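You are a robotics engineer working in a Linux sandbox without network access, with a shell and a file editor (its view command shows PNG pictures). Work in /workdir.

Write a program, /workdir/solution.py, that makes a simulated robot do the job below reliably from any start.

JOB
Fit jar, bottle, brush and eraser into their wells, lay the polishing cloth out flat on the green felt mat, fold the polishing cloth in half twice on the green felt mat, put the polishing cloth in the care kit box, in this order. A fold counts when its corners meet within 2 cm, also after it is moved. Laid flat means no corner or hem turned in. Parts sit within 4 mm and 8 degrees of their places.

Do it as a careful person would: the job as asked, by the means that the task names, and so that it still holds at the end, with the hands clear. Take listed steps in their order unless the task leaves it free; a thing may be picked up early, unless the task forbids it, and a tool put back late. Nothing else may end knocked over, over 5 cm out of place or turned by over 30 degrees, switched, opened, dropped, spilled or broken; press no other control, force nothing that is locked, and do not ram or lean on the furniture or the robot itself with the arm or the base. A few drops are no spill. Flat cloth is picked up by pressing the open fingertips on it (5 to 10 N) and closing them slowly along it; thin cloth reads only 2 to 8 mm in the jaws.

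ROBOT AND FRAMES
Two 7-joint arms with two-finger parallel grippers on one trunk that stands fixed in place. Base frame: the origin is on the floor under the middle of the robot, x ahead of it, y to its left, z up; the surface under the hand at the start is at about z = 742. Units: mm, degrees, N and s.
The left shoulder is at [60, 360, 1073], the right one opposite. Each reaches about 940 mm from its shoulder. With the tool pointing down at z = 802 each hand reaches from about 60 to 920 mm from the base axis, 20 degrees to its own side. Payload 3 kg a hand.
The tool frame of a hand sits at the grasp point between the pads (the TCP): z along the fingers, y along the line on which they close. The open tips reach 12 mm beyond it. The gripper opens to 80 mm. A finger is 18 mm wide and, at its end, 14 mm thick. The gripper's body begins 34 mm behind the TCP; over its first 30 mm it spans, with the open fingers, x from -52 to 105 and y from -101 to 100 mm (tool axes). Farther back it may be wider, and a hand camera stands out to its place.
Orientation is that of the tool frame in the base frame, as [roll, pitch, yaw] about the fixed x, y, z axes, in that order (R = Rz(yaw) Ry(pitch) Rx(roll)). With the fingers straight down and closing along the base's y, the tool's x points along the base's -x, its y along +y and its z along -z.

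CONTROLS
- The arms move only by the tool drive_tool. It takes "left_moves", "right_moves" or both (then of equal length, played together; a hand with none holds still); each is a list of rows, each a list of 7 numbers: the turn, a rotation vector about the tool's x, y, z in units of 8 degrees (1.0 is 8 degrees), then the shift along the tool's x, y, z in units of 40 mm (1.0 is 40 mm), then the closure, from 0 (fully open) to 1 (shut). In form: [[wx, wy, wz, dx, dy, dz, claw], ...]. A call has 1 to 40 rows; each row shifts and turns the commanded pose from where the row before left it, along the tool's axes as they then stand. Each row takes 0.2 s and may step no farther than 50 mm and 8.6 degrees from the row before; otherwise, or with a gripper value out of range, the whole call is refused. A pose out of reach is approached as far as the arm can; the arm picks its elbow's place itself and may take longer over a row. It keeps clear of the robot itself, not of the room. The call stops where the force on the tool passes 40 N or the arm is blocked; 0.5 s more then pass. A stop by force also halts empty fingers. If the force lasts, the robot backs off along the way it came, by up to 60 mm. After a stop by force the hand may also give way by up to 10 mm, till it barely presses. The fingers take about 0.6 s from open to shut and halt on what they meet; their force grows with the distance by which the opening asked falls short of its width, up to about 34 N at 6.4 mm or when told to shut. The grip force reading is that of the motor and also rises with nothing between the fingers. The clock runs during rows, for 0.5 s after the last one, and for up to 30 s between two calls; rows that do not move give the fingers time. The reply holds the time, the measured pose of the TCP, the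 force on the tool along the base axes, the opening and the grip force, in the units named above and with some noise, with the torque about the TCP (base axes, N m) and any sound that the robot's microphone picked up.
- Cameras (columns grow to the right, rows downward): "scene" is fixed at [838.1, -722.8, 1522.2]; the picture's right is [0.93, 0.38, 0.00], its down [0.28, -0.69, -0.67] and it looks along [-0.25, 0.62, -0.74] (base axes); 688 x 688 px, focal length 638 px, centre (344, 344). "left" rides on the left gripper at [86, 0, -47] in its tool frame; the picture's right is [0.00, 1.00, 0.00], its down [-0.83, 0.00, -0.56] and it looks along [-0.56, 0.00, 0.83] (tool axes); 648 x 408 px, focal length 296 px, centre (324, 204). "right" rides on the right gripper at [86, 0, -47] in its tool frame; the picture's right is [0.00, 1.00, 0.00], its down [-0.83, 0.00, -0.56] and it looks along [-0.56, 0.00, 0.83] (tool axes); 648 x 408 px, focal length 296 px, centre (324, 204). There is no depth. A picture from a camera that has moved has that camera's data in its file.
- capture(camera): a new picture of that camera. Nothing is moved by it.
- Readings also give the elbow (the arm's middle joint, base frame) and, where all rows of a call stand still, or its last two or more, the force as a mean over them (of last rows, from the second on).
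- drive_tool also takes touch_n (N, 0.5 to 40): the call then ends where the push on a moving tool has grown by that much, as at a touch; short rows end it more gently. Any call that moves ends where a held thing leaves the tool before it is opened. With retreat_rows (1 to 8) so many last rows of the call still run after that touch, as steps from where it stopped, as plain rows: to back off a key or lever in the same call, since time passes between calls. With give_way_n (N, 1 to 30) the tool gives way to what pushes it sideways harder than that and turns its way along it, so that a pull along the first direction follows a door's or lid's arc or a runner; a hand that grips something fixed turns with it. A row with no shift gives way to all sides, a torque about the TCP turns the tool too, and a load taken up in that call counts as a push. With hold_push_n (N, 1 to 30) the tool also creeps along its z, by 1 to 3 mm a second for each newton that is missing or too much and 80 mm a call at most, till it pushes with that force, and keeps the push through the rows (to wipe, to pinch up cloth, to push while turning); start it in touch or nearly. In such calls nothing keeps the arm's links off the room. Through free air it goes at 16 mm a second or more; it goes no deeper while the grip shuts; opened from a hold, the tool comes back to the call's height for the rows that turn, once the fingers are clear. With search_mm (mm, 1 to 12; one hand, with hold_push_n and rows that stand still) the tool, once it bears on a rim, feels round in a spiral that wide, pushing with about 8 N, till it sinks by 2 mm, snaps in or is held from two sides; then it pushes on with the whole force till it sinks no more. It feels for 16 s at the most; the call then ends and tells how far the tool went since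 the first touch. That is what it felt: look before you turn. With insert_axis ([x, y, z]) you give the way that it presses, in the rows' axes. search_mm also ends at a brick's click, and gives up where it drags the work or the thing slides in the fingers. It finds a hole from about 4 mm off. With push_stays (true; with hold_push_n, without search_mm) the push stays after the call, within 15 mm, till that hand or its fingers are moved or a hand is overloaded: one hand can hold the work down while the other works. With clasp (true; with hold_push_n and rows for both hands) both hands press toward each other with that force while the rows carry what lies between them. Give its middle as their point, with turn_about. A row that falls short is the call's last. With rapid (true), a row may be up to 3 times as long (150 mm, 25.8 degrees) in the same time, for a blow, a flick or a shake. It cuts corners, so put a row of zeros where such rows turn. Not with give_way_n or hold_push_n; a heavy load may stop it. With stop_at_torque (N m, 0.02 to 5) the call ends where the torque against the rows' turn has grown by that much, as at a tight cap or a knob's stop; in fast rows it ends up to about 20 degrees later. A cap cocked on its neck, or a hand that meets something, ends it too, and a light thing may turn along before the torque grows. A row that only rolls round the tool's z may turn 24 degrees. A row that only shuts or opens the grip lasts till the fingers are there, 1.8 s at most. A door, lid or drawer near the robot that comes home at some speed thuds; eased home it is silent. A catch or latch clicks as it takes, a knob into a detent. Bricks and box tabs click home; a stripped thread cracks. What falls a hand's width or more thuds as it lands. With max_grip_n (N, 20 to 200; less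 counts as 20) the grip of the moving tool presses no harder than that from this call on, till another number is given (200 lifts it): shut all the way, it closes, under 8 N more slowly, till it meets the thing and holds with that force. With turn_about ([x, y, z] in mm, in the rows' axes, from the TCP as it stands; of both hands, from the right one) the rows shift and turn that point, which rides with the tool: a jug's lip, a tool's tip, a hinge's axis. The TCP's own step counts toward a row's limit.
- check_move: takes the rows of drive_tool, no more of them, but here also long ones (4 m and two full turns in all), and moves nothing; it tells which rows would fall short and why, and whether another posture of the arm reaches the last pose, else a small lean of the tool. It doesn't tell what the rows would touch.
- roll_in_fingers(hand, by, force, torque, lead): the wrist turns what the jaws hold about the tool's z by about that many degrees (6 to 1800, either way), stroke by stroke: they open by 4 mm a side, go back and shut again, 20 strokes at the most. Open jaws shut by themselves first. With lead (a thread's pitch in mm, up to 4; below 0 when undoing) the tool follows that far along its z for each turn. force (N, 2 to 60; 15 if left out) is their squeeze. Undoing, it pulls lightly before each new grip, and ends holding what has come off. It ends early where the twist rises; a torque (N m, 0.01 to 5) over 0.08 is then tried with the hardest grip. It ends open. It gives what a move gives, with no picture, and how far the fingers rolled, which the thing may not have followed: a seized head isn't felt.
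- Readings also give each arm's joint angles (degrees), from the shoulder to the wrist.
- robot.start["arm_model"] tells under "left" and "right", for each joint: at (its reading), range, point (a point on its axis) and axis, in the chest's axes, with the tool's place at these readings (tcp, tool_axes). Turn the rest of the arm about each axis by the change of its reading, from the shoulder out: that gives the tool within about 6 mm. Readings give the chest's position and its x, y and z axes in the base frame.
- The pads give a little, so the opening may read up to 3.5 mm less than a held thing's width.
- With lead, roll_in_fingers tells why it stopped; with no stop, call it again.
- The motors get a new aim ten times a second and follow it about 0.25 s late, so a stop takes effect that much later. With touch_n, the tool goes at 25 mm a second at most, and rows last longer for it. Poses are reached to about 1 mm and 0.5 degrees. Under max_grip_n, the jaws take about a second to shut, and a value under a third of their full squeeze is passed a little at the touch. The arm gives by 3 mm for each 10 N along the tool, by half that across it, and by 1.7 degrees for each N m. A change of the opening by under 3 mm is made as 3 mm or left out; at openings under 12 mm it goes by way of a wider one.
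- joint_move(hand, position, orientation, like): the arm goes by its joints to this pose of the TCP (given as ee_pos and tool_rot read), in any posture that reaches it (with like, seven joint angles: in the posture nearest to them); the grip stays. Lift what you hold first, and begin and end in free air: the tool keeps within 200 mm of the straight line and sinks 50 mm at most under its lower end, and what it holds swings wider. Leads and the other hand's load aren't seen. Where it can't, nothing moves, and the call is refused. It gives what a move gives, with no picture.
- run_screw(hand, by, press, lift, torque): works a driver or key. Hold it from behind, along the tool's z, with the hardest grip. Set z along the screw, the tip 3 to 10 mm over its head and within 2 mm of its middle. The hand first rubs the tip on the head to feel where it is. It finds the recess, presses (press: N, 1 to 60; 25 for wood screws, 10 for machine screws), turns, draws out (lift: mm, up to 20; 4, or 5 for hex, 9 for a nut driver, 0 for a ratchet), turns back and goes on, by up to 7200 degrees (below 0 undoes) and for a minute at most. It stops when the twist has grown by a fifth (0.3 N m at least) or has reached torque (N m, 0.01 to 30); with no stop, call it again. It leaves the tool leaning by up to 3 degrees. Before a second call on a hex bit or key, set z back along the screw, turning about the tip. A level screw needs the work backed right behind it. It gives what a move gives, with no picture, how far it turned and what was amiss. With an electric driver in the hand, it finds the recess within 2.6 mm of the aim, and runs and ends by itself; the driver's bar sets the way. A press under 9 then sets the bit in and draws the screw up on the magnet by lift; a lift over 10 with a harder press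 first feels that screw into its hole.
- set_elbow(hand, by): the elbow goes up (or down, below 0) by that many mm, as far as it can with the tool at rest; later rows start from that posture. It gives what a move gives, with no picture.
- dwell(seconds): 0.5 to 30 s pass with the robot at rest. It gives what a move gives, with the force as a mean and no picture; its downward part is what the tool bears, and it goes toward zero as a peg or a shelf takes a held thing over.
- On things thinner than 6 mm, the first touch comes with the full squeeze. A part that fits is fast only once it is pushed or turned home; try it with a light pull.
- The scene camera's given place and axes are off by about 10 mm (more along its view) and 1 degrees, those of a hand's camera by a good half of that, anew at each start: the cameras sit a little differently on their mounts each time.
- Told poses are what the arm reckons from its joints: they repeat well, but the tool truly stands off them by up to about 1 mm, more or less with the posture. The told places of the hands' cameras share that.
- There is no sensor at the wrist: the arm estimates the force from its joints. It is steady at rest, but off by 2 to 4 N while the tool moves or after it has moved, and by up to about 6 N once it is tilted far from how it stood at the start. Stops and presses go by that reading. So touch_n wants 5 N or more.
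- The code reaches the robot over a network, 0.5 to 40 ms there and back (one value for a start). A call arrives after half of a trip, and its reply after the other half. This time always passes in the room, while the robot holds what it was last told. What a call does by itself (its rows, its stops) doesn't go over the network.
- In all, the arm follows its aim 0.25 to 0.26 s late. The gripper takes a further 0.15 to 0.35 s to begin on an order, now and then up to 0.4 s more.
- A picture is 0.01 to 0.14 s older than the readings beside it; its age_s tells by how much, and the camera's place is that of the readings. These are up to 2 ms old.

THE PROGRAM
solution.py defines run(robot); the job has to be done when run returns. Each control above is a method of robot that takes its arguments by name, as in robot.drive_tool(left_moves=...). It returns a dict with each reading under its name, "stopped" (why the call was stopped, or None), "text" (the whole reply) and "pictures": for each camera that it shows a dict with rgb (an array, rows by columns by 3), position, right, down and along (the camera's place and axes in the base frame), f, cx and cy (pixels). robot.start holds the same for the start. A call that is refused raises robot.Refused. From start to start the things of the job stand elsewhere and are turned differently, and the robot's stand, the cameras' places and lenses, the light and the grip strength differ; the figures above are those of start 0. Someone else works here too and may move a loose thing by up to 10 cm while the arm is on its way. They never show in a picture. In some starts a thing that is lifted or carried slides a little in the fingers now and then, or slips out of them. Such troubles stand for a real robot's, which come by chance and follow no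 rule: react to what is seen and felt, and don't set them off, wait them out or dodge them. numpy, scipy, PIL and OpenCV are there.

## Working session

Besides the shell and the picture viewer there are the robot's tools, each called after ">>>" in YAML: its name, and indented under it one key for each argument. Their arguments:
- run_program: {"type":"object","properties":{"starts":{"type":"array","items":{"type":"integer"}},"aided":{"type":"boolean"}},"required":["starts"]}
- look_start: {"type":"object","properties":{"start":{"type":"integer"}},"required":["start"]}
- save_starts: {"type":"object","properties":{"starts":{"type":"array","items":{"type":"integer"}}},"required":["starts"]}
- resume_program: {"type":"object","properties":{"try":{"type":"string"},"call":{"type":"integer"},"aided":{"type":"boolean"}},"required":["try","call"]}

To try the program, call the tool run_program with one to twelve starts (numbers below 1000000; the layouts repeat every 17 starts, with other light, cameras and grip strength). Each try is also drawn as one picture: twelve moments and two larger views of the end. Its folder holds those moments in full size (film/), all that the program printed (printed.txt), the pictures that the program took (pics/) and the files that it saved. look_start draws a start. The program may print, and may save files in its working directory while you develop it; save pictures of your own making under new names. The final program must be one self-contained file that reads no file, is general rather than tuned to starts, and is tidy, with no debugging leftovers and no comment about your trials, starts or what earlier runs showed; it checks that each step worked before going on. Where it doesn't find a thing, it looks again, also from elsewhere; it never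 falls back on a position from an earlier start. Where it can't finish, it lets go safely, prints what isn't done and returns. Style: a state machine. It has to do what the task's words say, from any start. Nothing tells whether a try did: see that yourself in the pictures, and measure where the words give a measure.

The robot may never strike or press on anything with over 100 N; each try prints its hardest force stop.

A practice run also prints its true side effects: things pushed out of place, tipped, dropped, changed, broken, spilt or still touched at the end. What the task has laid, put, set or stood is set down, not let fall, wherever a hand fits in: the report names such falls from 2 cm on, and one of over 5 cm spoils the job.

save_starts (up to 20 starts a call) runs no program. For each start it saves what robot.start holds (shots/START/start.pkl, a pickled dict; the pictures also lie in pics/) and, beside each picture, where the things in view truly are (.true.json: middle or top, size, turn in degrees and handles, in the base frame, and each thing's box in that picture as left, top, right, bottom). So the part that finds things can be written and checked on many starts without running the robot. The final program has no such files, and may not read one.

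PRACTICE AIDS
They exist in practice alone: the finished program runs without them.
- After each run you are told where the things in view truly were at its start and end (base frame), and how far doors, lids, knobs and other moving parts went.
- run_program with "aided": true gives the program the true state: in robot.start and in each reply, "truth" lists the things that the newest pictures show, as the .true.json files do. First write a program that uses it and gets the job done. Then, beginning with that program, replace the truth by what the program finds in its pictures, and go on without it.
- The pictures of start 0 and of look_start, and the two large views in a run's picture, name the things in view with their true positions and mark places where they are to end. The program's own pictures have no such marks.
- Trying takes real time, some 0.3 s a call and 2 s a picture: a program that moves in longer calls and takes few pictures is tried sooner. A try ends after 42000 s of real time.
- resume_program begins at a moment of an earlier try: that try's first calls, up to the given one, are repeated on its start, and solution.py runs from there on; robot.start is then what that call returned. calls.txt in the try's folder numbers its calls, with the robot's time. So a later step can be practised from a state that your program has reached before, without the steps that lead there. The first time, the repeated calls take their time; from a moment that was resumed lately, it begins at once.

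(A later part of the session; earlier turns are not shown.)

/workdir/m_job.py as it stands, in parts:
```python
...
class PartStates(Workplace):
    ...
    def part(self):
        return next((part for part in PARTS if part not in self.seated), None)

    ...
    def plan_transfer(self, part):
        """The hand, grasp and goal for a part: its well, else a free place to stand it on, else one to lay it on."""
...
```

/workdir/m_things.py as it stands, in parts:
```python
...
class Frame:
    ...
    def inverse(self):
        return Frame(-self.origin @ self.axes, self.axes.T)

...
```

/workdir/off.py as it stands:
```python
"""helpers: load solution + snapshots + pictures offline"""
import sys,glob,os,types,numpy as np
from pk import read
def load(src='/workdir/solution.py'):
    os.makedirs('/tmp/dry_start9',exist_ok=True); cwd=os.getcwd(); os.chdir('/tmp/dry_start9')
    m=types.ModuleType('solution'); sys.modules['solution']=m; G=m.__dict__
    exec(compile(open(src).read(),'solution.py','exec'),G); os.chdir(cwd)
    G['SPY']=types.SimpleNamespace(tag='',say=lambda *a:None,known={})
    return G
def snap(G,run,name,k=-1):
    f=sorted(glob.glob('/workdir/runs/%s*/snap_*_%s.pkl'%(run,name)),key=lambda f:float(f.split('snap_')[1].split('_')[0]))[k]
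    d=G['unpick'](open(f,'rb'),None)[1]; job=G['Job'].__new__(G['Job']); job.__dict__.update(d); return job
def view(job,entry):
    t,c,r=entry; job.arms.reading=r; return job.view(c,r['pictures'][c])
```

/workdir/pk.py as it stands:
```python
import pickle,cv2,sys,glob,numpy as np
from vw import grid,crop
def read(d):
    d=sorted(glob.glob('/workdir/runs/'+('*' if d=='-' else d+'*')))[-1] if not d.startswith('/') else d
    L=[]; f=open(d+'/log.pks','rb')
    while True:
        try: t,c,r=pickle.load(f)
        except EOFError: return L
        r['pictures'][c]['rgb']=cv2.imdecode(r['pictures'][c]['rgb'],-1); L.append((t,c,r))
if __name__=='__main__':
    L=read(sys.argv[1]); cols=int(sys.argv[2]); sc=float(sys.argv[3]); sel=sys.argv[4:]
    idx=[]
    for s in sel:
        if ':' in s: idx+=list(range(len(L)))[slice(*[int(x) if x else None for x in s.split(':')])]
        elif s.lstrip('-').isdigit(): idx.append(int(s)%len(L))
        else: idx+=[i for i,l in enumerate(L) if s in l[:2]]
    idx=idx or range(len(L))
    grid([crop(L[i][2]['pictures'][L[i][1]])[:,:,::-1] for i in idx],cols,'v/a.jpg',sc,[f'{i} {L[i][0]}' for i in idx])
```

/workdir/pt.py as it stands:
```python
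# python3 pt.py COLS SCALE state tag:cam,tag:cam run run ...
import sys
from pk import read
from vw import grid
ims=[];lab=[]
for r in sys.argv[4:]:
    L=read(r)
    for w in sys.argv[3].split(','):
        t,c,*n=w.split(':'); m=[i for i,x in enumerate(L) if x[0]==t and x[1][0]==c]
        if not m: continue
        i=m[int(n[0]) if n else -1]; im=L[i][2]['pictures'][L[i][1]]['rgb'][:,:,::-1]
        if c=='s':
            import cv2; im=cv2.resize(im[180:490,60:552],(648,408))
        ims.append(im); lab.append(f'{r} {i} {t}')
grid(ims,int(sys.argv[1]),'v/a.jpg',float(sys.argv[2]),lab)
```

```bash
cd /workdir && python3 st.py 088 089 090 091 092 093 094 095 096 097 098 099 100 | awk '{print}' | cut -c1-150
```

```text
088_137 t5 i4 sm2 ce F1 ps2 F2 pp2 tp st ck cp |  fit the jar.
088_138 t4 i4 sm2 ce F1 ps2 F2 pp2 tp st ck cp |  
088_139 t4 i5 sm2 ce F1 ps2 F2 pp2 tp st ck cp |  
088_140 t4 i4 sm2 ce F1 ps2 F2 pp2 tp st ck cp |  
088_141 t4 i7 sm2 ce F1 ps2 F2 pp2 tp st ck cp |  
088_142 t4 i5 sm2 ce F1 ps2 F2 pp2 tp pp tp st ck | the cloth does not lie neatly in the box. 
088_143 t4 i6 sm2 ce F1 ps2 F2 pp2 tp st ck cp |  
088_144 t6 i7 sm2 ce F1 ps2 F2 pp2 tp st ck cp |  
088_145 t4 i4 sm2 ce F1 ps2 F2 pp2 tp st ck cp |  
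088_146 t5 i6 sm2 ce F1 ps2 F2 pp2 tp st ck cp |  
088_147 t5 i4 sm2 ce F1 ps2 F2 ps2 F2 pp2 tp st ck cp |  
088_148 t4 i4 sm2 ce F1 ps2 F2 pp2 tp st ck cp |  
089_0 t0 i0  |  fit the jar, fit the bottle, f
090_0 t0 i0  |  fit the jar, fit the bottle, f
091_0 t0 i0  |  fit the jar, fit the bottle, f
092_149 t4 i4 sm2 ce F1 ps F2 |  fold it a second time, put it 
092_150 t4 i4 sm2 ce F1 ps2 F2 |  fold it a second time, put it 
092_151 t4 i5 sm2 ce F1 ps F2 |  fold it a second time, put it 
092_152 t4 i4 sm2 ce F1 ps2 F2 |  fold it a second time, put it 
092_153 t5 i5 sm2 ce F1 ps F2 |  fold it a second time, put it 
092_154 t5 i4 sm2 ce F1 ps2 F2 |  fold it a second time, put it 
092_155 t4 i4 sm2 ce F1 ps2 F2 |  fold it a second time, put it 
092_156 t4 i4 sm2 ce F1 ps2 F2 |  fold it a second time, put it 
092_157 t3 i1  | no hand can take the bottle. 
092_158 t4 i10 sm2 ce F1 ps F2 |  fold it a second time, put it 
092_159 t4 i8 sm2 ce F1 ps2 F2 |  fold it a second time, put it 
092_160 t5 i5 sm2 ce F1 ps2 F2 |  fold it a second time, put it 
093_161 t7 i2  | no hand can take the brush. 
093_162 t4 i5 sm2 ce F1 ps2 F2 |  fold it a second time, put it 
093_163 t4 i4 sm2 ce F1 ps2 F2 |  fold it a second time, put it 
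093_164 t4 i4 sm2 ce F1 ps2 F2 |  fold it a second time, put it 
093_165 t5 i4 sm2 ce F1 ps2 F2 |  fold it a second time, put it 
093_166 t4 i4 sm2 ce F1 ps F2 |  fold it a second time, put it 
093_167 t0 i0  | survey does not succeed. 
093_168 t5 i4 sm2 ce F1 ps F2 |  fold it a second time, put it 
093_169 t5 i4 sm2 ce F1 ps2 F2 |  fold it a second time, put it 
093_170 t10 i6 sm2 ce F1 ps F2 |  fold it a second time, put it 
093_171 t6 i4 sm2 ce F1 ps2 F2 | row 1 steps farther than a row can; nothing moved. 
093_172 t4 i4 sm2 ce F1 ps2 F2 |  fold it a second time, put it 
094_173 t5 i4 sm2 ce F1 ps2 F2 pp tp st ck cp |  
094_174 t5 i4 sm2 ce F1 ps2 F2 pp tp st ck cp |  
094_175 t5 i6 sm2 ce F1 ps2 F2 pp tp st ck cp |  
094_176 t4 i5 sm2 ce F1 ps2 F2 pp tp st ck cp |  fit the jar.
094_177 t4 i4 sm2 ce F1 ps2 F2 pp tp st ck cp |  
094_178 t5 i4 sm2 CORNER2 sm2 CORNER sm7 | study_cloth does not succeed. 
094_179 t4 i4 sm2 ce F1 ps2 F2 pp tp st ck cp |  
094_180 t4 i4 sm2 ce F1 ps2 F2 pp tp st ck cp |  
094_181 t5 i5 sm2 ce F1 ps2 F2 pp tp st ck cp |  
094_182 t4 i4 sm2 ce F1 ps2 F2 pp tp st ck cp |  
094_183 t4 i4 sm2 ce F1 ps2 F2 pp tp st ck cp |  
094_184 t4 i4 sm2 ce F1 ps2 F2 pp tp st ck cp |  
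095_185 t4 i8 sm2 ce F1 ps sm6 CORNER sm CORNER sm ce | study_cloth does not succeed. 
095_186 t5 i4 sm2 ce F1 ps F2 pp tp st ck cp |  
095_187 t6 i5 sm2 ce F1 ps F2 pp tp st ck cp |  
095_188 t5 i4 sm2 ce F1 ps F2 pp tp st ck cp |  
095_189 t4 i4 sm2 ce F1 ps sm10 | study_cloth does not succeed. 
095_190 t5 i3  | no hand can take the eraser. 
095_191 t4 i4 sm2 ce F1 ps F2 pp | the second fold is not neat. 
095_192 t9 i8 sm2 ce F1 ps F2 pp tp st ck | the cloth does not lie neatly in the box. 
095_193 t4 i4 sm2 ce F1 ps sm4 CORNER sm ce CORNER sm CORNER sm | study_cloth does not succeed. 
095_194 t5 i8 sm2 ce F1 ps F2 pp tp st ck cp |  
095_195 t5 i4 sm2 ce F1 ps F2 pp | the second fold is not neat. 
095_196 t5 i5 sm2 ce F1 ps F2 pp tp st ck cp |  
096_197 t4 i4 sm2 ce F1 ps F2 ps F2 ps F2 pp tp st ck cp |  
096_198 t4 i5 sm2 ce F1 ps F2 pp tp st ck cp |  
096_199 t5 i4 sm2 ce F1 ps F2 ps F2 ps F2 ps F2 ps F2 pp tp st ck cp |  
096_200 t4 i5 sm2 ce F1 ps F2 ps F2 pp tp st ck cp |  
096_201 t4 i4 sm2 ce F1 ps F2 pp tp st ck cp |  
096_202 t5 i5 sm2 ce F1 ps F2 ps F2 pp tp st ck cp |  
096_203 t4 i5 sm2 ce F1 ps F2 ps F2 pp tp st ck cp |  
096_204 t5 i4 sm2 ce F1 ps F2 ps F2 pp tp st ck cp |  
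096_205 t6 i4 sm2 ce F1 ps F2 pp tp st ck cp |  
096_206 t5 i4 sm2 ce F1 ps F2 ps F2 ps F2 ps F2 pp tp st ck cp |  
096_207 t4 i4 sm2 ce F1 ps F2 pp tp st ck cp |  
096_208 t7 i4 sm2 ce F1 ps F2 ps F2 pp tp st ck cp |  
097_209 t4 i8 sm2 ce F1 ps2 F2 square_test pp take_side ck |  
097_210 t4 i4 sm2 ce F1 ps2 F2 ps F2 ps sm7 ce F1 ps2 F2 ps F2 square_test pp tp st ck |  
097_211 t4 i5 sm2 ce F1 ps2 F2 ps2 F2 ps2 F2 square_test pp take_side ck |  
097_212 t4 i4 sm2 ce F1 ps2 F2 square_test pp tp st ck |  
097_213 t4 i4 sm2 ce F1 ps2 F2 ps F2 ps F2 ps2 F2 ps2 F2 square_test pp take_side ck |  
097_214 t4 i5 sm2 ce F1 ps2 F2 ps F2 ps2 F2 ps sm10 | study_cloth does not succeed. 
097_215 t5 i5 sm2 ce F1 ps2 F2 ps2 F2 ps sm10 | study_cloth does not succeed. 
097_216 t4 i5 sm2 ce F1 ps2 F2 ps2 F2 ps2 F2 ps2 F2 square_test pp tp st ck |  
097_217 t5 i4 sm2 ce F1 ps2 F2 square_test pp take_side ck |  
097_218 t6 i5 sm2 ce F1 ps2 F2 ps F2 ps2 F2 ps F2 ps F2 ps2 F2 ps sm10 | study_cloth does not succeed. 
097_219 t4 i4 sm2 ce F1 ps2 F2 ps F2 ps2 F2 square_test pp take_side ck |  
097_220 t5 i4 sm2 CORNER sm ce F1 ps2 F2 square_test pp tp st ck |  
098_109 t4 i4 sm2 ce F1 ps2 F2 ps sm10 | study_cloth does not succeed. 
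098_111 t5 i4 sm2 ce F1 ps2 F2 ps F2 ps sm10 | study_cloth does not succeed. 
098_112 t4 i4 sm2 ce F1 ps2 F2 ps sm10 | study_cloth does not succeed. 
098_117 t4 i4 sm2 ce F1 ps2 F2 ps2 F2 ps F2 |  put it in the box.
098_119 t5 i4 sm2 ce F1 ps2 F2 ps sm10 | study_cloth does not succeed. 
098_124 t5 i4 sm2 ce F1 ps2 F2 ps3 F2 ps sm10 | study_cloth does not succeed. 
098_125 t5 i5 sm2 ce F1 ps2 F2 ps2 F2 ps2 F2 |  put it in the box.
098_127 t4 i4 sm3 CORNER sm2 CORNER sm2 CORNER sm3 CORNER | study_cloth does not succeed. 
098_212 t4 i4 sm2 ce F1 ps2 F2 ps2 F2 ps sm10 | study_cloth does not succeed. 
098_213 t5 i4 sm2 ce F1 ps2 F2 ps sm10 | study_cloth does not succeed. 
098_216 t4 i4 sm2 ce F1 ps2 F2 ps F2 ps sm10 | study_cloth does not succeed. 
098_220 t5 i4 sm2 ce F1 ps2 F2 ps F2 ps2 F2 |  put it in the box.
099_221 t5 i4 sm2 ce F1 HANG sm10 | study_cloth does not succeed. 
099_222 t5 i3 sm2 ce F1 ps2 F2 sq tp st ck cp |  
099_223 t4 i4 sm2 ce F1 HANG sm2 HANG sm2 HANG sm ce F1 ps sm | study_cloth does not succeed. 
099_224 t5 i4 sm2 ce F1 ps2 F2 sq tp st ck | the cloth was not found. 
099_225 t6 i8 sm2 ce F1 HANG sm5 ce F1 ps2 F2 sq | the second fold is not neat. 
099_226 t4 i9 sm2 ce F1 ps2 F2 sq tp st ck cp |  
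099_227 t5 i9 sm2 ce F1 HANG sm10 | study_cloth does not succeed. 
099_228 t4 i4 sm2 ce F1 ps2 F2 sq tp st ck cp |  
099_229 t5 i5 sm2 ce F1 HANG sm2 ce F1 ps2 F2 sq tp st ck | the cloth was not found. 
099_230 t4 i4 sm2 ce F1 ps2 F2 sq | the second fold is not neat. 
099_231 t6 i5  | no hand can take the eraser. 
099_232 t4 i4 sm2 ce F1 ps sm10 | study_cloth does not succeed. 
100_233 t4 i4 sm2 ce F1 ps F2 pp2 sq tp st ck cp |  
100_234 t5 i4 sm2 ce F1 ps2 F2 pp2 sq tp st ck cp |  
100_235 t5 i4 sm2 ce F1 ps F2 pp2 sq tp st ck cp |  
100_236 t4 i4 sm2 ce F1 ps F2 pp2 sq tp st ck cp |  
100_237 t5 i4 sm2 ce F1 ps F2 ps F2 ps F2 ps F2 ps F2 pp2 sq tp st ck | the cloth does not lie neatly in the box. 
100_238 t5 i5 sm2 ce F1 ps F2 ps F2 ps F2 ps F2 pp2 sq tp st ck cp |  
100_239 t5 i4 sm2 ce F1 ps F2 ps F2 ps F2 ps F2 ps F2 ps F2 pp2 sq tp st ck cp |  
100_240 t4 i5 sm2 ce F1 ps F2 pp2 sq tp st ck cp |  
100_241 t4 i4 sm2 ce F1 ps F2 pp2 sq tp st ck cp |  
100_242 t5 i8 sm2 ce F1 ps2 F2 pp2 sq tp st ck cp |  
100_243 t6 i7 sm2 ce F1 ps F2 pp2 sq tp st ck cp |  
100_244 t6 i7 sm2 ce F1 ps F2 pp2 sq tp st ck cp |  
```

```bash
cd /workdir && grep -n -A75 '^== take_part eraser' runs/099_start231/trace.txt | grep -v 'cpu\|care kit' | cut -c1-230 | head -90; echo; grep -n -A90 '^== take_part eraser' runs/095_start190/trace.txt | grep -v 'cpu\|care kit' | cut -c1-230 | head -100
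```

```text
178:== take_part eraser (after call 76)
179-#77 t=95.1 real 1 n=1   | r [773.4, -390.8, 889.9] [-179.7, 0.1, -90.1] F[-0.4, -0.1, -0.6] o35.3 g0
180-#78 t=97.7 real 2 n=10   | r [588.0, -60.0, 891.0] [179.6, 28.1, -75.6] F[-0.3, -0.3, 0.1] o72.2 g0
181-#79 pic 24 right take_part
184-     truth number zero cube [642, 630, 754]
185-#80 t=99.0 real 1 n=4   | r [588.1, -60.0, 812.4] [179.6, 28.1, -75.6] F[-0.3, 0.7, -0.2] o72.2 g0
186-#81 pic 25 right take_part
189-#82 t=99.8 real 1 n=1   | r [587.3, -60.7, 803.0] [179.7, 28.1, -75.0] F[-0.4, 0.9, -0.9] o72.2 g0
190-#83 t=101.5 real 1 n=6 {'touch_n': 10}  | r [587.3, -60.9, 778.3] [179.7, 28.1, -75.1] F[-0.2, 0.7, 0.1] o72.2 g0
191-#84 t=102.5 real 1 n=2   | r [587.8, -61.9, 777.5] [179.7, 28.1, -75.1] F[0.5, 0.2, -0.2] o72.2 g0
192-#85 t=104.4 real 1 n=1 {'max_grip_n': 30}  | r [587.3, -62.3, 777.6] [179.7, 28.1, -75.1] F[0.0, -0.4, -0.2] o45.9 g24
194-== carry_part eraser (after call 85)
195-#86 t=111.0 real 7 n=30   | r [734.6, -377.6, 815.3] [179.9, 27.9, -179.7] F[0.6, 0.4, 0.0] o45.9 g24
197-== insert_part eraser (after call 86)
198-#87 pic 26 right insert_part
199-     truth suede eraser [736, -377, 796]
202-#88 t=112.1 real 1 n=3   | r [732.0, -376.6, 804.9] [179.9, 27.8, 179.3] F[-0.1, 0.3, 0.4] o45.9 g25
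203-#89 t=113.1 real 1 n=2   | r [732.7, -377.7, 805.0] [179.9, 27.8, 179.3] F[0.6, 1.8, -1.1] o45.9 g24
204-#90 t=114.7 real 2 n=4 {'touch_n': 6} stopped in row 4 (right hand): the force on the tool changed by as much as was asked; the commanded pose now lies on the row's line, as far along as the tool got | r [732.9, -378.0, 797.8]
205-#91 t=115.8 real 3 n=3   | r [732.4, -377.2, 808.3] [179.7, 27.8, 179.6] F[-0.2, 1.9, -0.5] o45.9 g25
207-== insert_part eraser (after call 91)
208-#92 pic 27 right insert_part
209-     truth suede eraser [733, -377, 789]
212-#93 t=117.0 real 1 n=2   | r [731.7, -376.2, 805.0] [179.7, 27.8, 179.6] F[0.6, 0.8, -1.3] o45.9 g24
213-#94 t=117.9 real 1 n=2   | r [732.4, -377.1, 804.8] [179.7, 27.8, 179.1] F[-0.2, 1.6, -0.7] o45.9 g25
214-#95 t=118.8 real 1 n=2   | r [731.1, -376.7, 804.6] [-179.9, 28.0, 179.7] F[-0.7, 1.6, 0.7] o45.9 g24
215-#96 t=119.8 real 1 n=2   | r [731.7, -377.6, 804.7] [-179.9, 28.0, 179.7] F[0.0, 1.2, 0.0] o45.9 g25
216-#97 t=120.7 real 1 n=2   | r [732.2, -375.9, 804.3] [-179.9, 28.0, 179.2] F[-0.4, 2.2, -0.4] o45.9 g24
217-#98 t=121.6 real 1 n=2   | r [731.8, -377.5, 804.4] [-179.9, 28.0, 179.2] F[0.0, 1.3, -1.7] o45.9 g24
218-#99 t=123.2 real 2 n=4 {'touch_n': 6} stopped in row 4 (right hand): the force on the tool changed by as much as was asked; the commanded pose now lies on the row's line, as far along as the tool got | r [732.3, -377.7, 798.7]
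219-#100 t=124.4 real 1 n=3  stopped in row 3 (right hand): the held thing left the tool; the commanded pose is now the measured one | r [731.1, -375.8, 807.7] [-179.9, 28.0, 179.7] F[0.1, 1.7, -0.2] o39.8 g0
221-== let_go eraser (after call 100)
222-#101 t=125.8 real 1 n=1   | r [731.1, -375.9, 807.7] [-179.9, 28.0, 179.7] F[0.1, 1.6, -0.4] o47.6 g0
223-#102 t=127.3 real 1 n=5   | r [730.9, -375.8, 890.1] [-179.9, 28.0, 179.7] F[0.4, 1.9, -0.5] o47.6 g0
224-#103 pic 28 right let_go
225-     truth suede eraser [739, -377, 773]
229-== choose_part eraser (after call 103)
231-== inspect_part eraser (after call 103)
232-#104 t=128.4 real 1 n=1   | r [730.9, -375.7, 890.0] [-179.9, 28.0, 179.7] F[0.3, 1.9, -0.4] o47.6 g0
233-#105 t=130.5 real 1 n=8   | r [686.3, -320.9, 910.1] [-180.0, 15.1, 129.2] F[0.8, 1.7, -0.4] o79.8 g0
234-#106 pic 29 right inspect_part
237-#107 t=131.2 real 0 n=1   | r [686.3, -321.0, 910.1] [-180.0, 15.1, 129.3] F[0.6, 1.8, -0.5] o79.8 g0
238-#108 t=133.8 real 2 n=10   | r [664.6, -399.7, 910.4] [179.9, 15.1, -160.6] F[-0.9, 1.5, -0.2] o79.8 g0
239-#109 pic 30 right inspect_part
242-#110 t=134.5 real 0 n=1   | r [664.7, -399.4, 910.3] [179.9, 15.1, -160.7] F[-0.8, 2.1, -0.2] o79.8 g0
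243-#111 t=137.5 real 2 n=12   | r [742.2, -446.4, 909.0] [-179.9, 15.0, -80.5] F[-0.8, 1.2, -0.3] o79.8 g0
244-#112 pic 31 right inspect_part
248-== choose_part eraser (after call 112)
250:== take_part eraser (after call 112)
251-#113 t=140.3 real 2 n=1   | r [742.3, -446.3, 909.3] [-179.9, 15.0, -80.6] F[-0.8, 1.3, -0.4] o79.8 g0
252-#114 t=141.6 real 1 n=4   | r [757.1, -392.3, 890.6] [168.0, -4.4, -87.1] F[0.3, 1.1, -0.1] o71.7 g0
253-#115 pic 32 right take_part
256-#116 t=143.0 real 1 n=4   | r [756.7, -392.5, 830.1] [168.0, -4.4, -87.1] F[-0.4, 0.8, -0.4] o71.7 g0
257-#117 pic 33 right take_part
261-== choose_part eraser (after call 117)
263-== inspect_part eraser (after call 117)
264-#118 t=144.2 real 1 n=3   | r [756.9, -392.0, 890.3] [168.0, -4.4, -87.1] F[0.0, 0.5, 0.3] o71.7 g0
265-#119 t=148.7 real 3 n=20   | r [709.4, -343.7, 910.7] [-180.0, 14.9, 128.5] F[0.4, 0.3, -0.9] o79.8 g0
266-#120 pic 34 right inspect_part
269-#121 t=149.5 real 0 n=1   | r [709.4, -343.7, 910.7] [180.0, 14.8, 128.6] F[0.3, 0.3, -0.8] o79.8 g0
270-#122 t=152.0 real 1 n=10   | r [685.8, -420.7, 909.4] [-179.9, 15.2, -161.7] F[0.0, 0.1, 0.1] o79.8 g0
271-#123 pic 35 right inspect_part
274-#124 t=152.8 real 0 n=1   | r [685.7, -420.9, 909.4] [-179.9, 15.1, -161.7] F[0.6, 0.8, 0.3] o79.8 g0
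275-#125 t=155.7 real 2 n=12   | r [763.2, -469.1, 909.6] [179.8, 15.2, -81.7] F[-0.7, 0.7, 0.0] o79.8 g0
276-#126 pic 36 right inspect_part
280-== choose_part eraser (after call 126)
282:== take_part eraser (after call 126)
283-#127 t=165.4 real 5 n=1   | l [430.2, 420.8, 997.9] [-179.8, 0.4, 179.9] F[-0.9, 1.3, 0.3] o80.1 g0 | r [763.2, -469.3, 909.7] [180.0, 15.3, -81.7] F[-0.5, 0.4, 0.7] o79.8 g0
284-#128 t=168.7 real 3 n=14   | l [430.4, 419.5, 1000.3] [179.9, 0.0, 179.9] F[-0.1, 1.2, 1.3] o80.1 g0 | r [430.0, -439.7, 1000.3] [-179.8, -0.1, 179.9] F[-0.7, 0.4, 0.0] o79.8 g0

181:== take_part eraser (after call 80)
182-#81 t=97.5 real 1 n=1   | r [773.5, -346.2, 890.1] [179.9, -0.2, -89.9] F[-0.6, 1.1, -1.3] o35.2 g0
183-#82 t=100.4 real 3 n=11   | r [626.4, 76.3, 891.0] [179.9, 28.1, -136.5] F[-1.2, -0.4, 0.9] o72.2 g0
184-#83 pic 24 right take_part
187-#84 t=101.8 real 1 n=4   | r [626.6, 76.4, 812.5] [179.9, 28.1, -136.5] F[-0.7, -1.0, -1.0] o72.2 g0
188-#85 pic 25 right take_part
191-#86 t=102.5 real 1 n=1   | r [625.6, 76.2, 802.7] [179.9, 28.1, -136.0] F[-1.8, -0.8, 0.7] o72.2 g0
192-#87 t=104.2 real 1 n=6 {'touch_n': 10}  | r [626.6, 76.0, 778.2] [179.9, 28.1, -136.0] F[-0.9, -0.8, -0.1] o72.2 g0
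193-#88 t=105.2 real 1 n=2   | r [625.8, 75.7, 776.9] [179.9, 28.1, -136.0] F[-0.7, -0.7, 0.4] o72.2 g0
194-#89 t=106.9 real 2 n=1 {'max_grip_n': 30}  | r [625.8, 75.7, 777.0] [179.9, 28.1, -136.0] F[-1.0, -0.6, 0.6] o45.4 g27
196-== carry_part eraser (after call 89)
197-#90 t=110.4 real 6 n=28  stopped in row 15 (right hand): the held thing left the tool; the commanded pose is now the measured one | r [589.0, -158.6, 818.1] [179.9, 28.1, -161.6] F[-0.3, -0.1, -1.4] o22.4 g0
199-== let_go eraser (after call 90)
200-#91 t=111.5 real 1 n=1   | r [589.0, -158.6, 818.0] [179.9, 28.1, -161.6] F[-0.2, 0.0, -1.5] o30.4 g0
201-#92 t=112.8 real 1 n=4   | r [588.6, -158.9, 889.4] [179.9, 28.1, -161.6] F[-0.3, -2.0, -1.3] o30.4 g0
202-#93 pic 26 right let_go
203-     truth suede eraser [541, -138, 751]
207-== choose_part eraser (after call 93)
209-== inspect_part eraser (after call 93)
210-#94 t=113.9 real 1 n=1   | r [588.7, -158.9, 889.3] [179.9, 28.1, -161.6] F[-0.4, -1.9, -1.3] o30.4 g0
211-#95 t=116.2 real 2 n=9   | r [533.8, -113.0, 910.7] [179.8, 15.1, 140.5] F[0.6, -0.1, -1.3] o80.0 g0
212-#96 pic 27 right inspect_part
215-#97 t=116.9 real 1 n=1   | r [534.0, -113.1, 910.7] [179.8, 15.1, 140.6] F[0.8, -0.1, -1.3] o80.0 g0
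216-#98 t=119.5 real 2 n=10   | r [526.4, -194.7, 910.4] [-179.9, 14.7, -149.8] F[0.2, -1.3, -0.3] o80.0 g0
217-#99 pic 28 right inspect_part
220-#100 t=120.2 real 1 n=1   | r [526.4, -194.6, 910.3] [-179.9, 14.7, -149.8] F[0.2, -1.2, -0.3] o80.0 g0
221-#101 t=123.1 real 3 n=12   | r [613.4, -226.2, 909.2] [-179.9, 15.3, -69.4] F[-0.9, 0.7, 0.1] o80.0 g0
222-#102 pic 29 right inspect_part
226-== choose_part eraser (after call 102)
228:== take_part eraser (after call 102)
229-#103 t=128.4 real 4 n=1   | l [430.5, 420.4, 1000.1] [-180.0, 0.1, -179.9] F[-0.7, 0.5, 1.1] o80.0 g0 | r [613.3, -226.2, 909.4] [-179.9, 15.3, -69.5] F[-0.9, 0.8, 0.2] o80.0 g0
230-#104 t=131.9 real 3 n=15   | l [430.5, 420.3, 1000.0] [-180.0, 0.1, -180.0] F[-0.9, 1.8, 1.4] o80.0 g0 | r [429.9, -439.6, 1000.5] [-179.9, 0.2, 179.9] F[-1.4, -0.5, -0.8] o80.0 g0
```

```bash
cd /workdir && cat > pl1.py <<'E'
from off import *
import time
G=load(); globals().update({k:v for k,v in G.items() if k[:2]!='__' and k not in('view','snap','read')})
for run in sys.argv[1:]:
    job=snap(G,run,'take_part'); part=job.part; pl=job.places[part]; loc=job.box.inverse()@pl
    print(run,part.name,'middle',pl(part.middle).round(1),'in box',loc(part.middle).round(1),'tilt %.0f'%pl.tilt,'axes',loc.axes.round(2).tolist())
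    t=time.time()
    try: h,g,s=job.plan_transfer(part); print('   ',h.hand,g.round(),h.goal.origin.round(),h.goal.tilt,time.time()-t)
    except GiveUp as e: print('   ',e,time.time()-t)
E
python3 pl1.py 092_start157 093_start161 095_start190 099_start231; python3 pt.py 3 0.9 inspect_part:r:-3,inspect_part:r:-2,inspect_part:r:-1 092_start157 093_start161 095_start190 099_start231; ls runs | tail -150 | tr '\n' ' ' | cut -c1-1500
```

```text
VARIANT 9 jog 72 square 1
092_start157 bottle middle [718.  -26.8 759. ] in box [ 62.9 342.8  17. ] tilt 90 axes [[-0.0, 0.31, 0.95], [-0.0, -0.95, 0.31], [1.0, 0.0, 0.0]]
    right [741. -19. 767.  18.   5.  -0.] [676.   6. 742.] 90.0 2.5711328983306885
093_start161 brush middle [ 701.8 -247.7  764. ] in box [-3.9 22.4 22. ] tilt 180 axes [[0.1, -1.0, 0.0], [-1.0, -0.1, -0.0], [0.0, -0.0, -1.0]]
    right [ 702. -248.  768.  186.  -45.    0.] [674. -45. 742.] 90.0 1.2568259239196777
095_start190 eraser middle [ 540.9 -137.   751. ] in box [-114.8  132.9    9. ] tilt 90 axes [[0.39, 0.0, -0.92], [-0.92, 0.0, -0.39], [-0.0, 1.0, 0.0]]
    no hand can take the eraser 3.9302470684051514
099_start231 eraser middle [ 739.6 -376.5  772.8] in box [ 86.6 -56.9  30.8] tilt 28 axes [[-0.0, -0.89, 0.46], [1.0, -0.0, 0.01], [-0.01, 0.46, 0.89]]
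    no hand can take the eraser 8.40711760520935
081_start126 081_start127 081_start128 081_start129 081_start130 081_start131 081_start132 082_start129 083_start129 084_start129 086_start133 086_start134 086_start135 086_start136 087_start126 088_start137 088_start138 088_start139 088_start140 088_start141 088_start142 088_start143 088_start144 088_start145 088_start146 088_start147 088_start148 089_start0 090_start0 091_start0 092_start149 092_start150 092_start151 092_start152 092_start153 092_start154 092_start155 092_start156 092_start157 092_start158 092_start159 092_start160 093_start161 093_start162 093_start163 093_start164 093_start165 093_start166 093_start167 093_start168 093_start169 093_start170 093_start171 093_start172 094_start173 094_start174 094_start175 094_start176 094_start177 094_start178 094_start179 094_start180 094_start181 094_start182 094_start183 094_start184 095_start185 095_start186 095_start187 095_start188 095_start189 095_start190 095_start191 095_start192 095_start193 095_start194 095_start195 095_start196 096_start197 096_start198 096_start199 096_start200 096_start201 096_start202 096_start203 096_start204 096_start205 096_start206 096_start207 096_start208 097_start209 097_start210 097_start211 097_start212 097_start213 097_start214 097_start215 097_start216 097_start217 097_start218 097_start219 097_start220 098_start109 098_start111 098_start112 098_start117 098_start119 098_start124 098_start125 098_start127 098_start212 098_start213 098_start216 098_start220 099_start221 099_start22
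```

View /workdir/v/a.jpg

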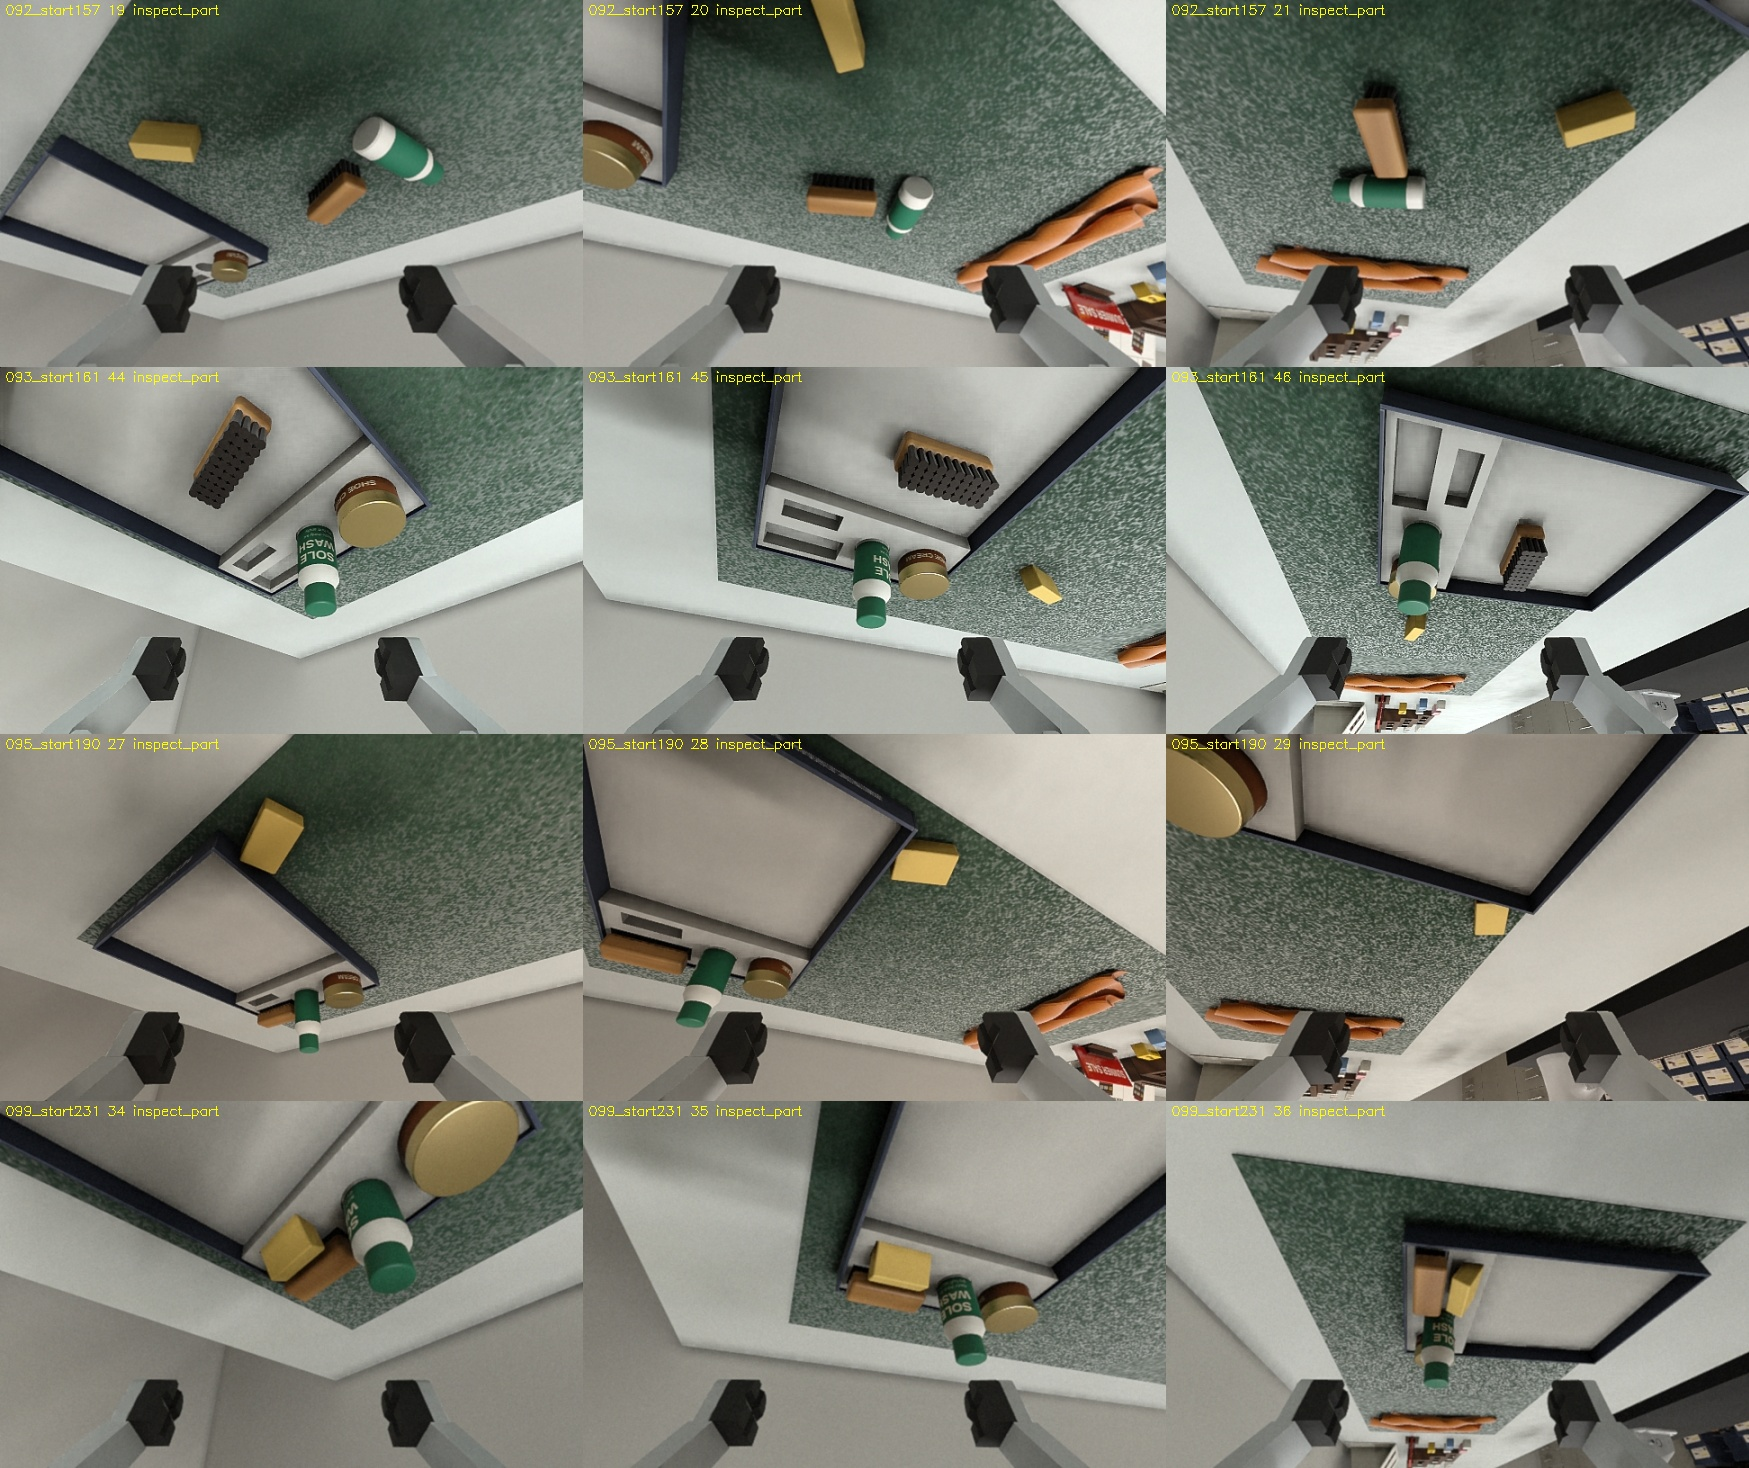

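```bash
cd /workdir && for r in 094_start178 097_start220 098_start127; do echo $r; grep '^==\|> cloth' runs/$r/trace.txt | grep -A100 -m1 'study_cloth' | grep -v study | cut -c1-220 | head -16; done; python3 pt.py 4 0.75 study_cloth:l:0,study_cloth:l:1,study_cloth:l:2,study_cloth:l:3 094_start178 097_start220 098_start127 101_start249
```

```text
094_start178
   > cloth share 0.400 yaw 13.6 [784. 339.] [[663, 398], [635, 243], [947, 319], [955, 414]] [158, 321, 95, 292, 295, 363] TRUE ([133, 287, 114, 282, 256, 356], (0.39, 774.0))
== smooth_cloth  (after call 124)
   > cloth share 0.639 yaw -13.4 [753.   6.] [[625, 123], [583, -10], [873, -111], [916, 74]] [139, 307, 190, 295, 341, 343] TRUE ([85, 262, 182, 295, 302, 308], (0.63, 773.0))
== smooth_cloth  (after call 137)
   > cloth share 0.993 yaw 0.0 [734. 263.] [[586, 410], [598, 112], [875, 113], [881, 419]] [298, 277, 306, 295, 414, 418] TRUE ([279, 277, 306, 293, 414, 402], (0.97, 760.0))
== free_corner  (after call 150)
   > cloth share 1.001 yaw 0.0 [733. 263.] [[585, 410], [597, 111], [875, 113], [880, 420]] [299, 278, 307, 295, 415, 419] TRUE ([279, 279, 306, 293, 414, 403], (0.98, 759.0))
== free_corner  (after call 174)
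   > cloth share 0.852 yaw 1.6 [709. 240.] [[543, 363], [630, 95], [827, 77], [840, 384]] [282, 198, 307, 298, 403, 357] TRUE ([257, 205, 307, 299, 403, 340], (0.85, 777.0))
== smooth_cloth  (after call 198)
   > cloth share 0.969 yaw -11.2 [722. 137.] [[601, 313], [555, 50], [825, -46], [892, 256]] [267, 287, 309, 297, 423, 395] TRUE ([248, 285, 309, 297, 424, 377], (0.96, 767.0))
== smooth_cloth  (after call 209)
   > cloth share 1.017 yaw -4.6 [732. 261.] [[591, 422], [582, 125], [862, 96], [894, 401]] [297, 281, 307, 304, 424, 417] TRUE ([277, 282, 307, 302, 424, 401], (0.99, 752.0))
== free_corner  (after call 223)
   > cloth share 0.867 yaw -5.9 [703. 243.] [[550, 384], [584, 126], [806, 65], [851, 369]] [260, 230, 307, 301, 409, 361] TRUE ([243, 233, 308, 299, 409, 346], (0.86, 771.0))
== smooth_cloth  (after call 247)
097_start220
   > cloth share 0.413 yaw 0.2 [740. 131.] [[635, 217], [572, 69], [895, 74], [920, 169]] [161, 323, 98, 289, 297, 362] TRUE ([133, 288, 114, 282, 256, 357], (0.39, 774.0))
== smooth_cloth  (after call 119)
   > cloth share 0.495 yaw -19.6 [ 686. -114.] [[572, -9], [520, -121], [813, -202], [851, -96]] [123, 304, 113, 292, 309, 332] TRUE ([67, 265, 106, 290, 271, 308], (0.48, 780.0))
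== smooth_cloth  (after call 132)
   > cloth share 1.016 yaw -5.2 [689. 141.] [[549, 300], [537, 4], [820, -22], [849, 284]] [296, 284, 307, 300, 421, 419] TRUE ([277, 282, 306, 300, 420, 404], (1.0, 749.0))
== free_corner  (after call 148)
   > cloth share 0.907 yaw -5.9 [655. 117.] [[506, 262], [555, -18], [759, -59], [808, 247]] [284, 208, 310, 302, 409, 366] TRUE ([259, 225, 309, 300, 407, 358], (0.89, 775.0))
== smooth_cloth  (after call 172)
   > cloth share 1.003 yaw -8.1 [648. -17.] [[521, 154], [490, -134], [769, -188], [813, 112]] [290, 284, 303, 295, 422, 406] TRUE ([270, 283, 305, 294, 423, 390], (0.98, 756.0))
== centre_cloth  (after call 188)
   > cloth share 1.008 yaw -3.4 [662.  -1.] [[516, 151], [495, -128], [796, -162], [818, 145]] [280, 303, 308, 302, 420, 423] TRUE ([280, 303, 309, 301, 420, 423], (0.99, 758.0))
== fold_once  (after call 206)
== place_strip  (after call 221)
   > cloth share 0.524 yaw -4.3 [589.   3.] [[520, 163], [496, -143], [653, -154], [669, 156]] [307, 157, 310, 149, 344, 345] TRUE ([301, 7, 306, 4, 304, 303], (0.52, 762.0))
== place_strip  (after call 234)
   > cloth share 0.534 yaw -2.9 [668.   1.] [[515, 80], [509, -70], [821, -88], [825, 70]] [150, 313, 158, 310, 349, 346] TRUE ([297, 7, 302, 4, 300, 299], (0.52, 762.0))
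098_start127
   > cloth share 0.398 yaw 13.7 [782. 339.] [[662, 398], [633, 243], [946, 321], [954, 413]] [158, 323, 92, 292, 294, 363] TRUE ([133, 287, 113, 282, 256, 356], (0.39, 774.0))
== smooth_cloth  (after call 105)
   > cloth share 0.644 yaw -12.9 [756.   6.] [[633, 131], [590, -13], [877, -111], [920, 70]] [150, 303, 186, 293, 344, 340] TRUE ([95, 259, 183, 293, 306, 304], (0.64, 771.0))
== smooth_cloth  (after call 118)
   > cloth share 0.981 yaw 1.0 [737. 263.] [[589, 409], [608, 113], [876, 112], [880, 418]] [297, 268, 306, 291, 413, 409] TRUE ([287, 254, 306, 291, 413, 391], (0.95, 758.0))
== smooth_cloth  (after call 134)
   > cloth share 1.007 yaw -4.3 [736. 193.] [[603, 358], [604, 56], [869, 32], [896, 334]] [302, 266, 303, 294, 421, 403] TRUE ([260, 267, 303, 292, 419, 371], (0.99, 753.0))
== free_corner  (after call 148)
   > cloth share 0.854 yaw -4.1 [706. 171.] [[553, 316], [636, 17], [807, -5], [851, 299]] [310, 172, 307, 298, 409, 355] TRUE ([254, 188, 308, 297, 409, 309], (0.85, 776.0))
== smooth_cloth  (after call 172)
   > cloth share 0.942 yaw -12.5 [717. 113.] [[594, 289], [592, 6], [813, -76], [884, 226]] [283, 236, 310, 297, 426, 366] TRUE ([269, 220, 310, 298, 427, 338], (0.94, 778.0))
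== smooth_cloth  (after call 192)
   > cloth share 1.014 yaw -0.3 [734. 264.] [[587, 419], [594, 125], [876, 108], [885, 415]] [294, 283, 307, 298, 425, 411] TRUE ([281, 270, 309, 296, 424, 392], (0.99, 755.0))
== free_corner  (after call 208)
   > cloth share 0.828 yaw -0.7 [716. 245.] [[550, 368], [629, 109], [826, 74], [847, 383]] [271, 200, 310, 297, 403, 350] TRUE ([248, 187, 310, 298, 403, 310], (0.81, 778.0))
== smooth_cloth  (after call 232)
```

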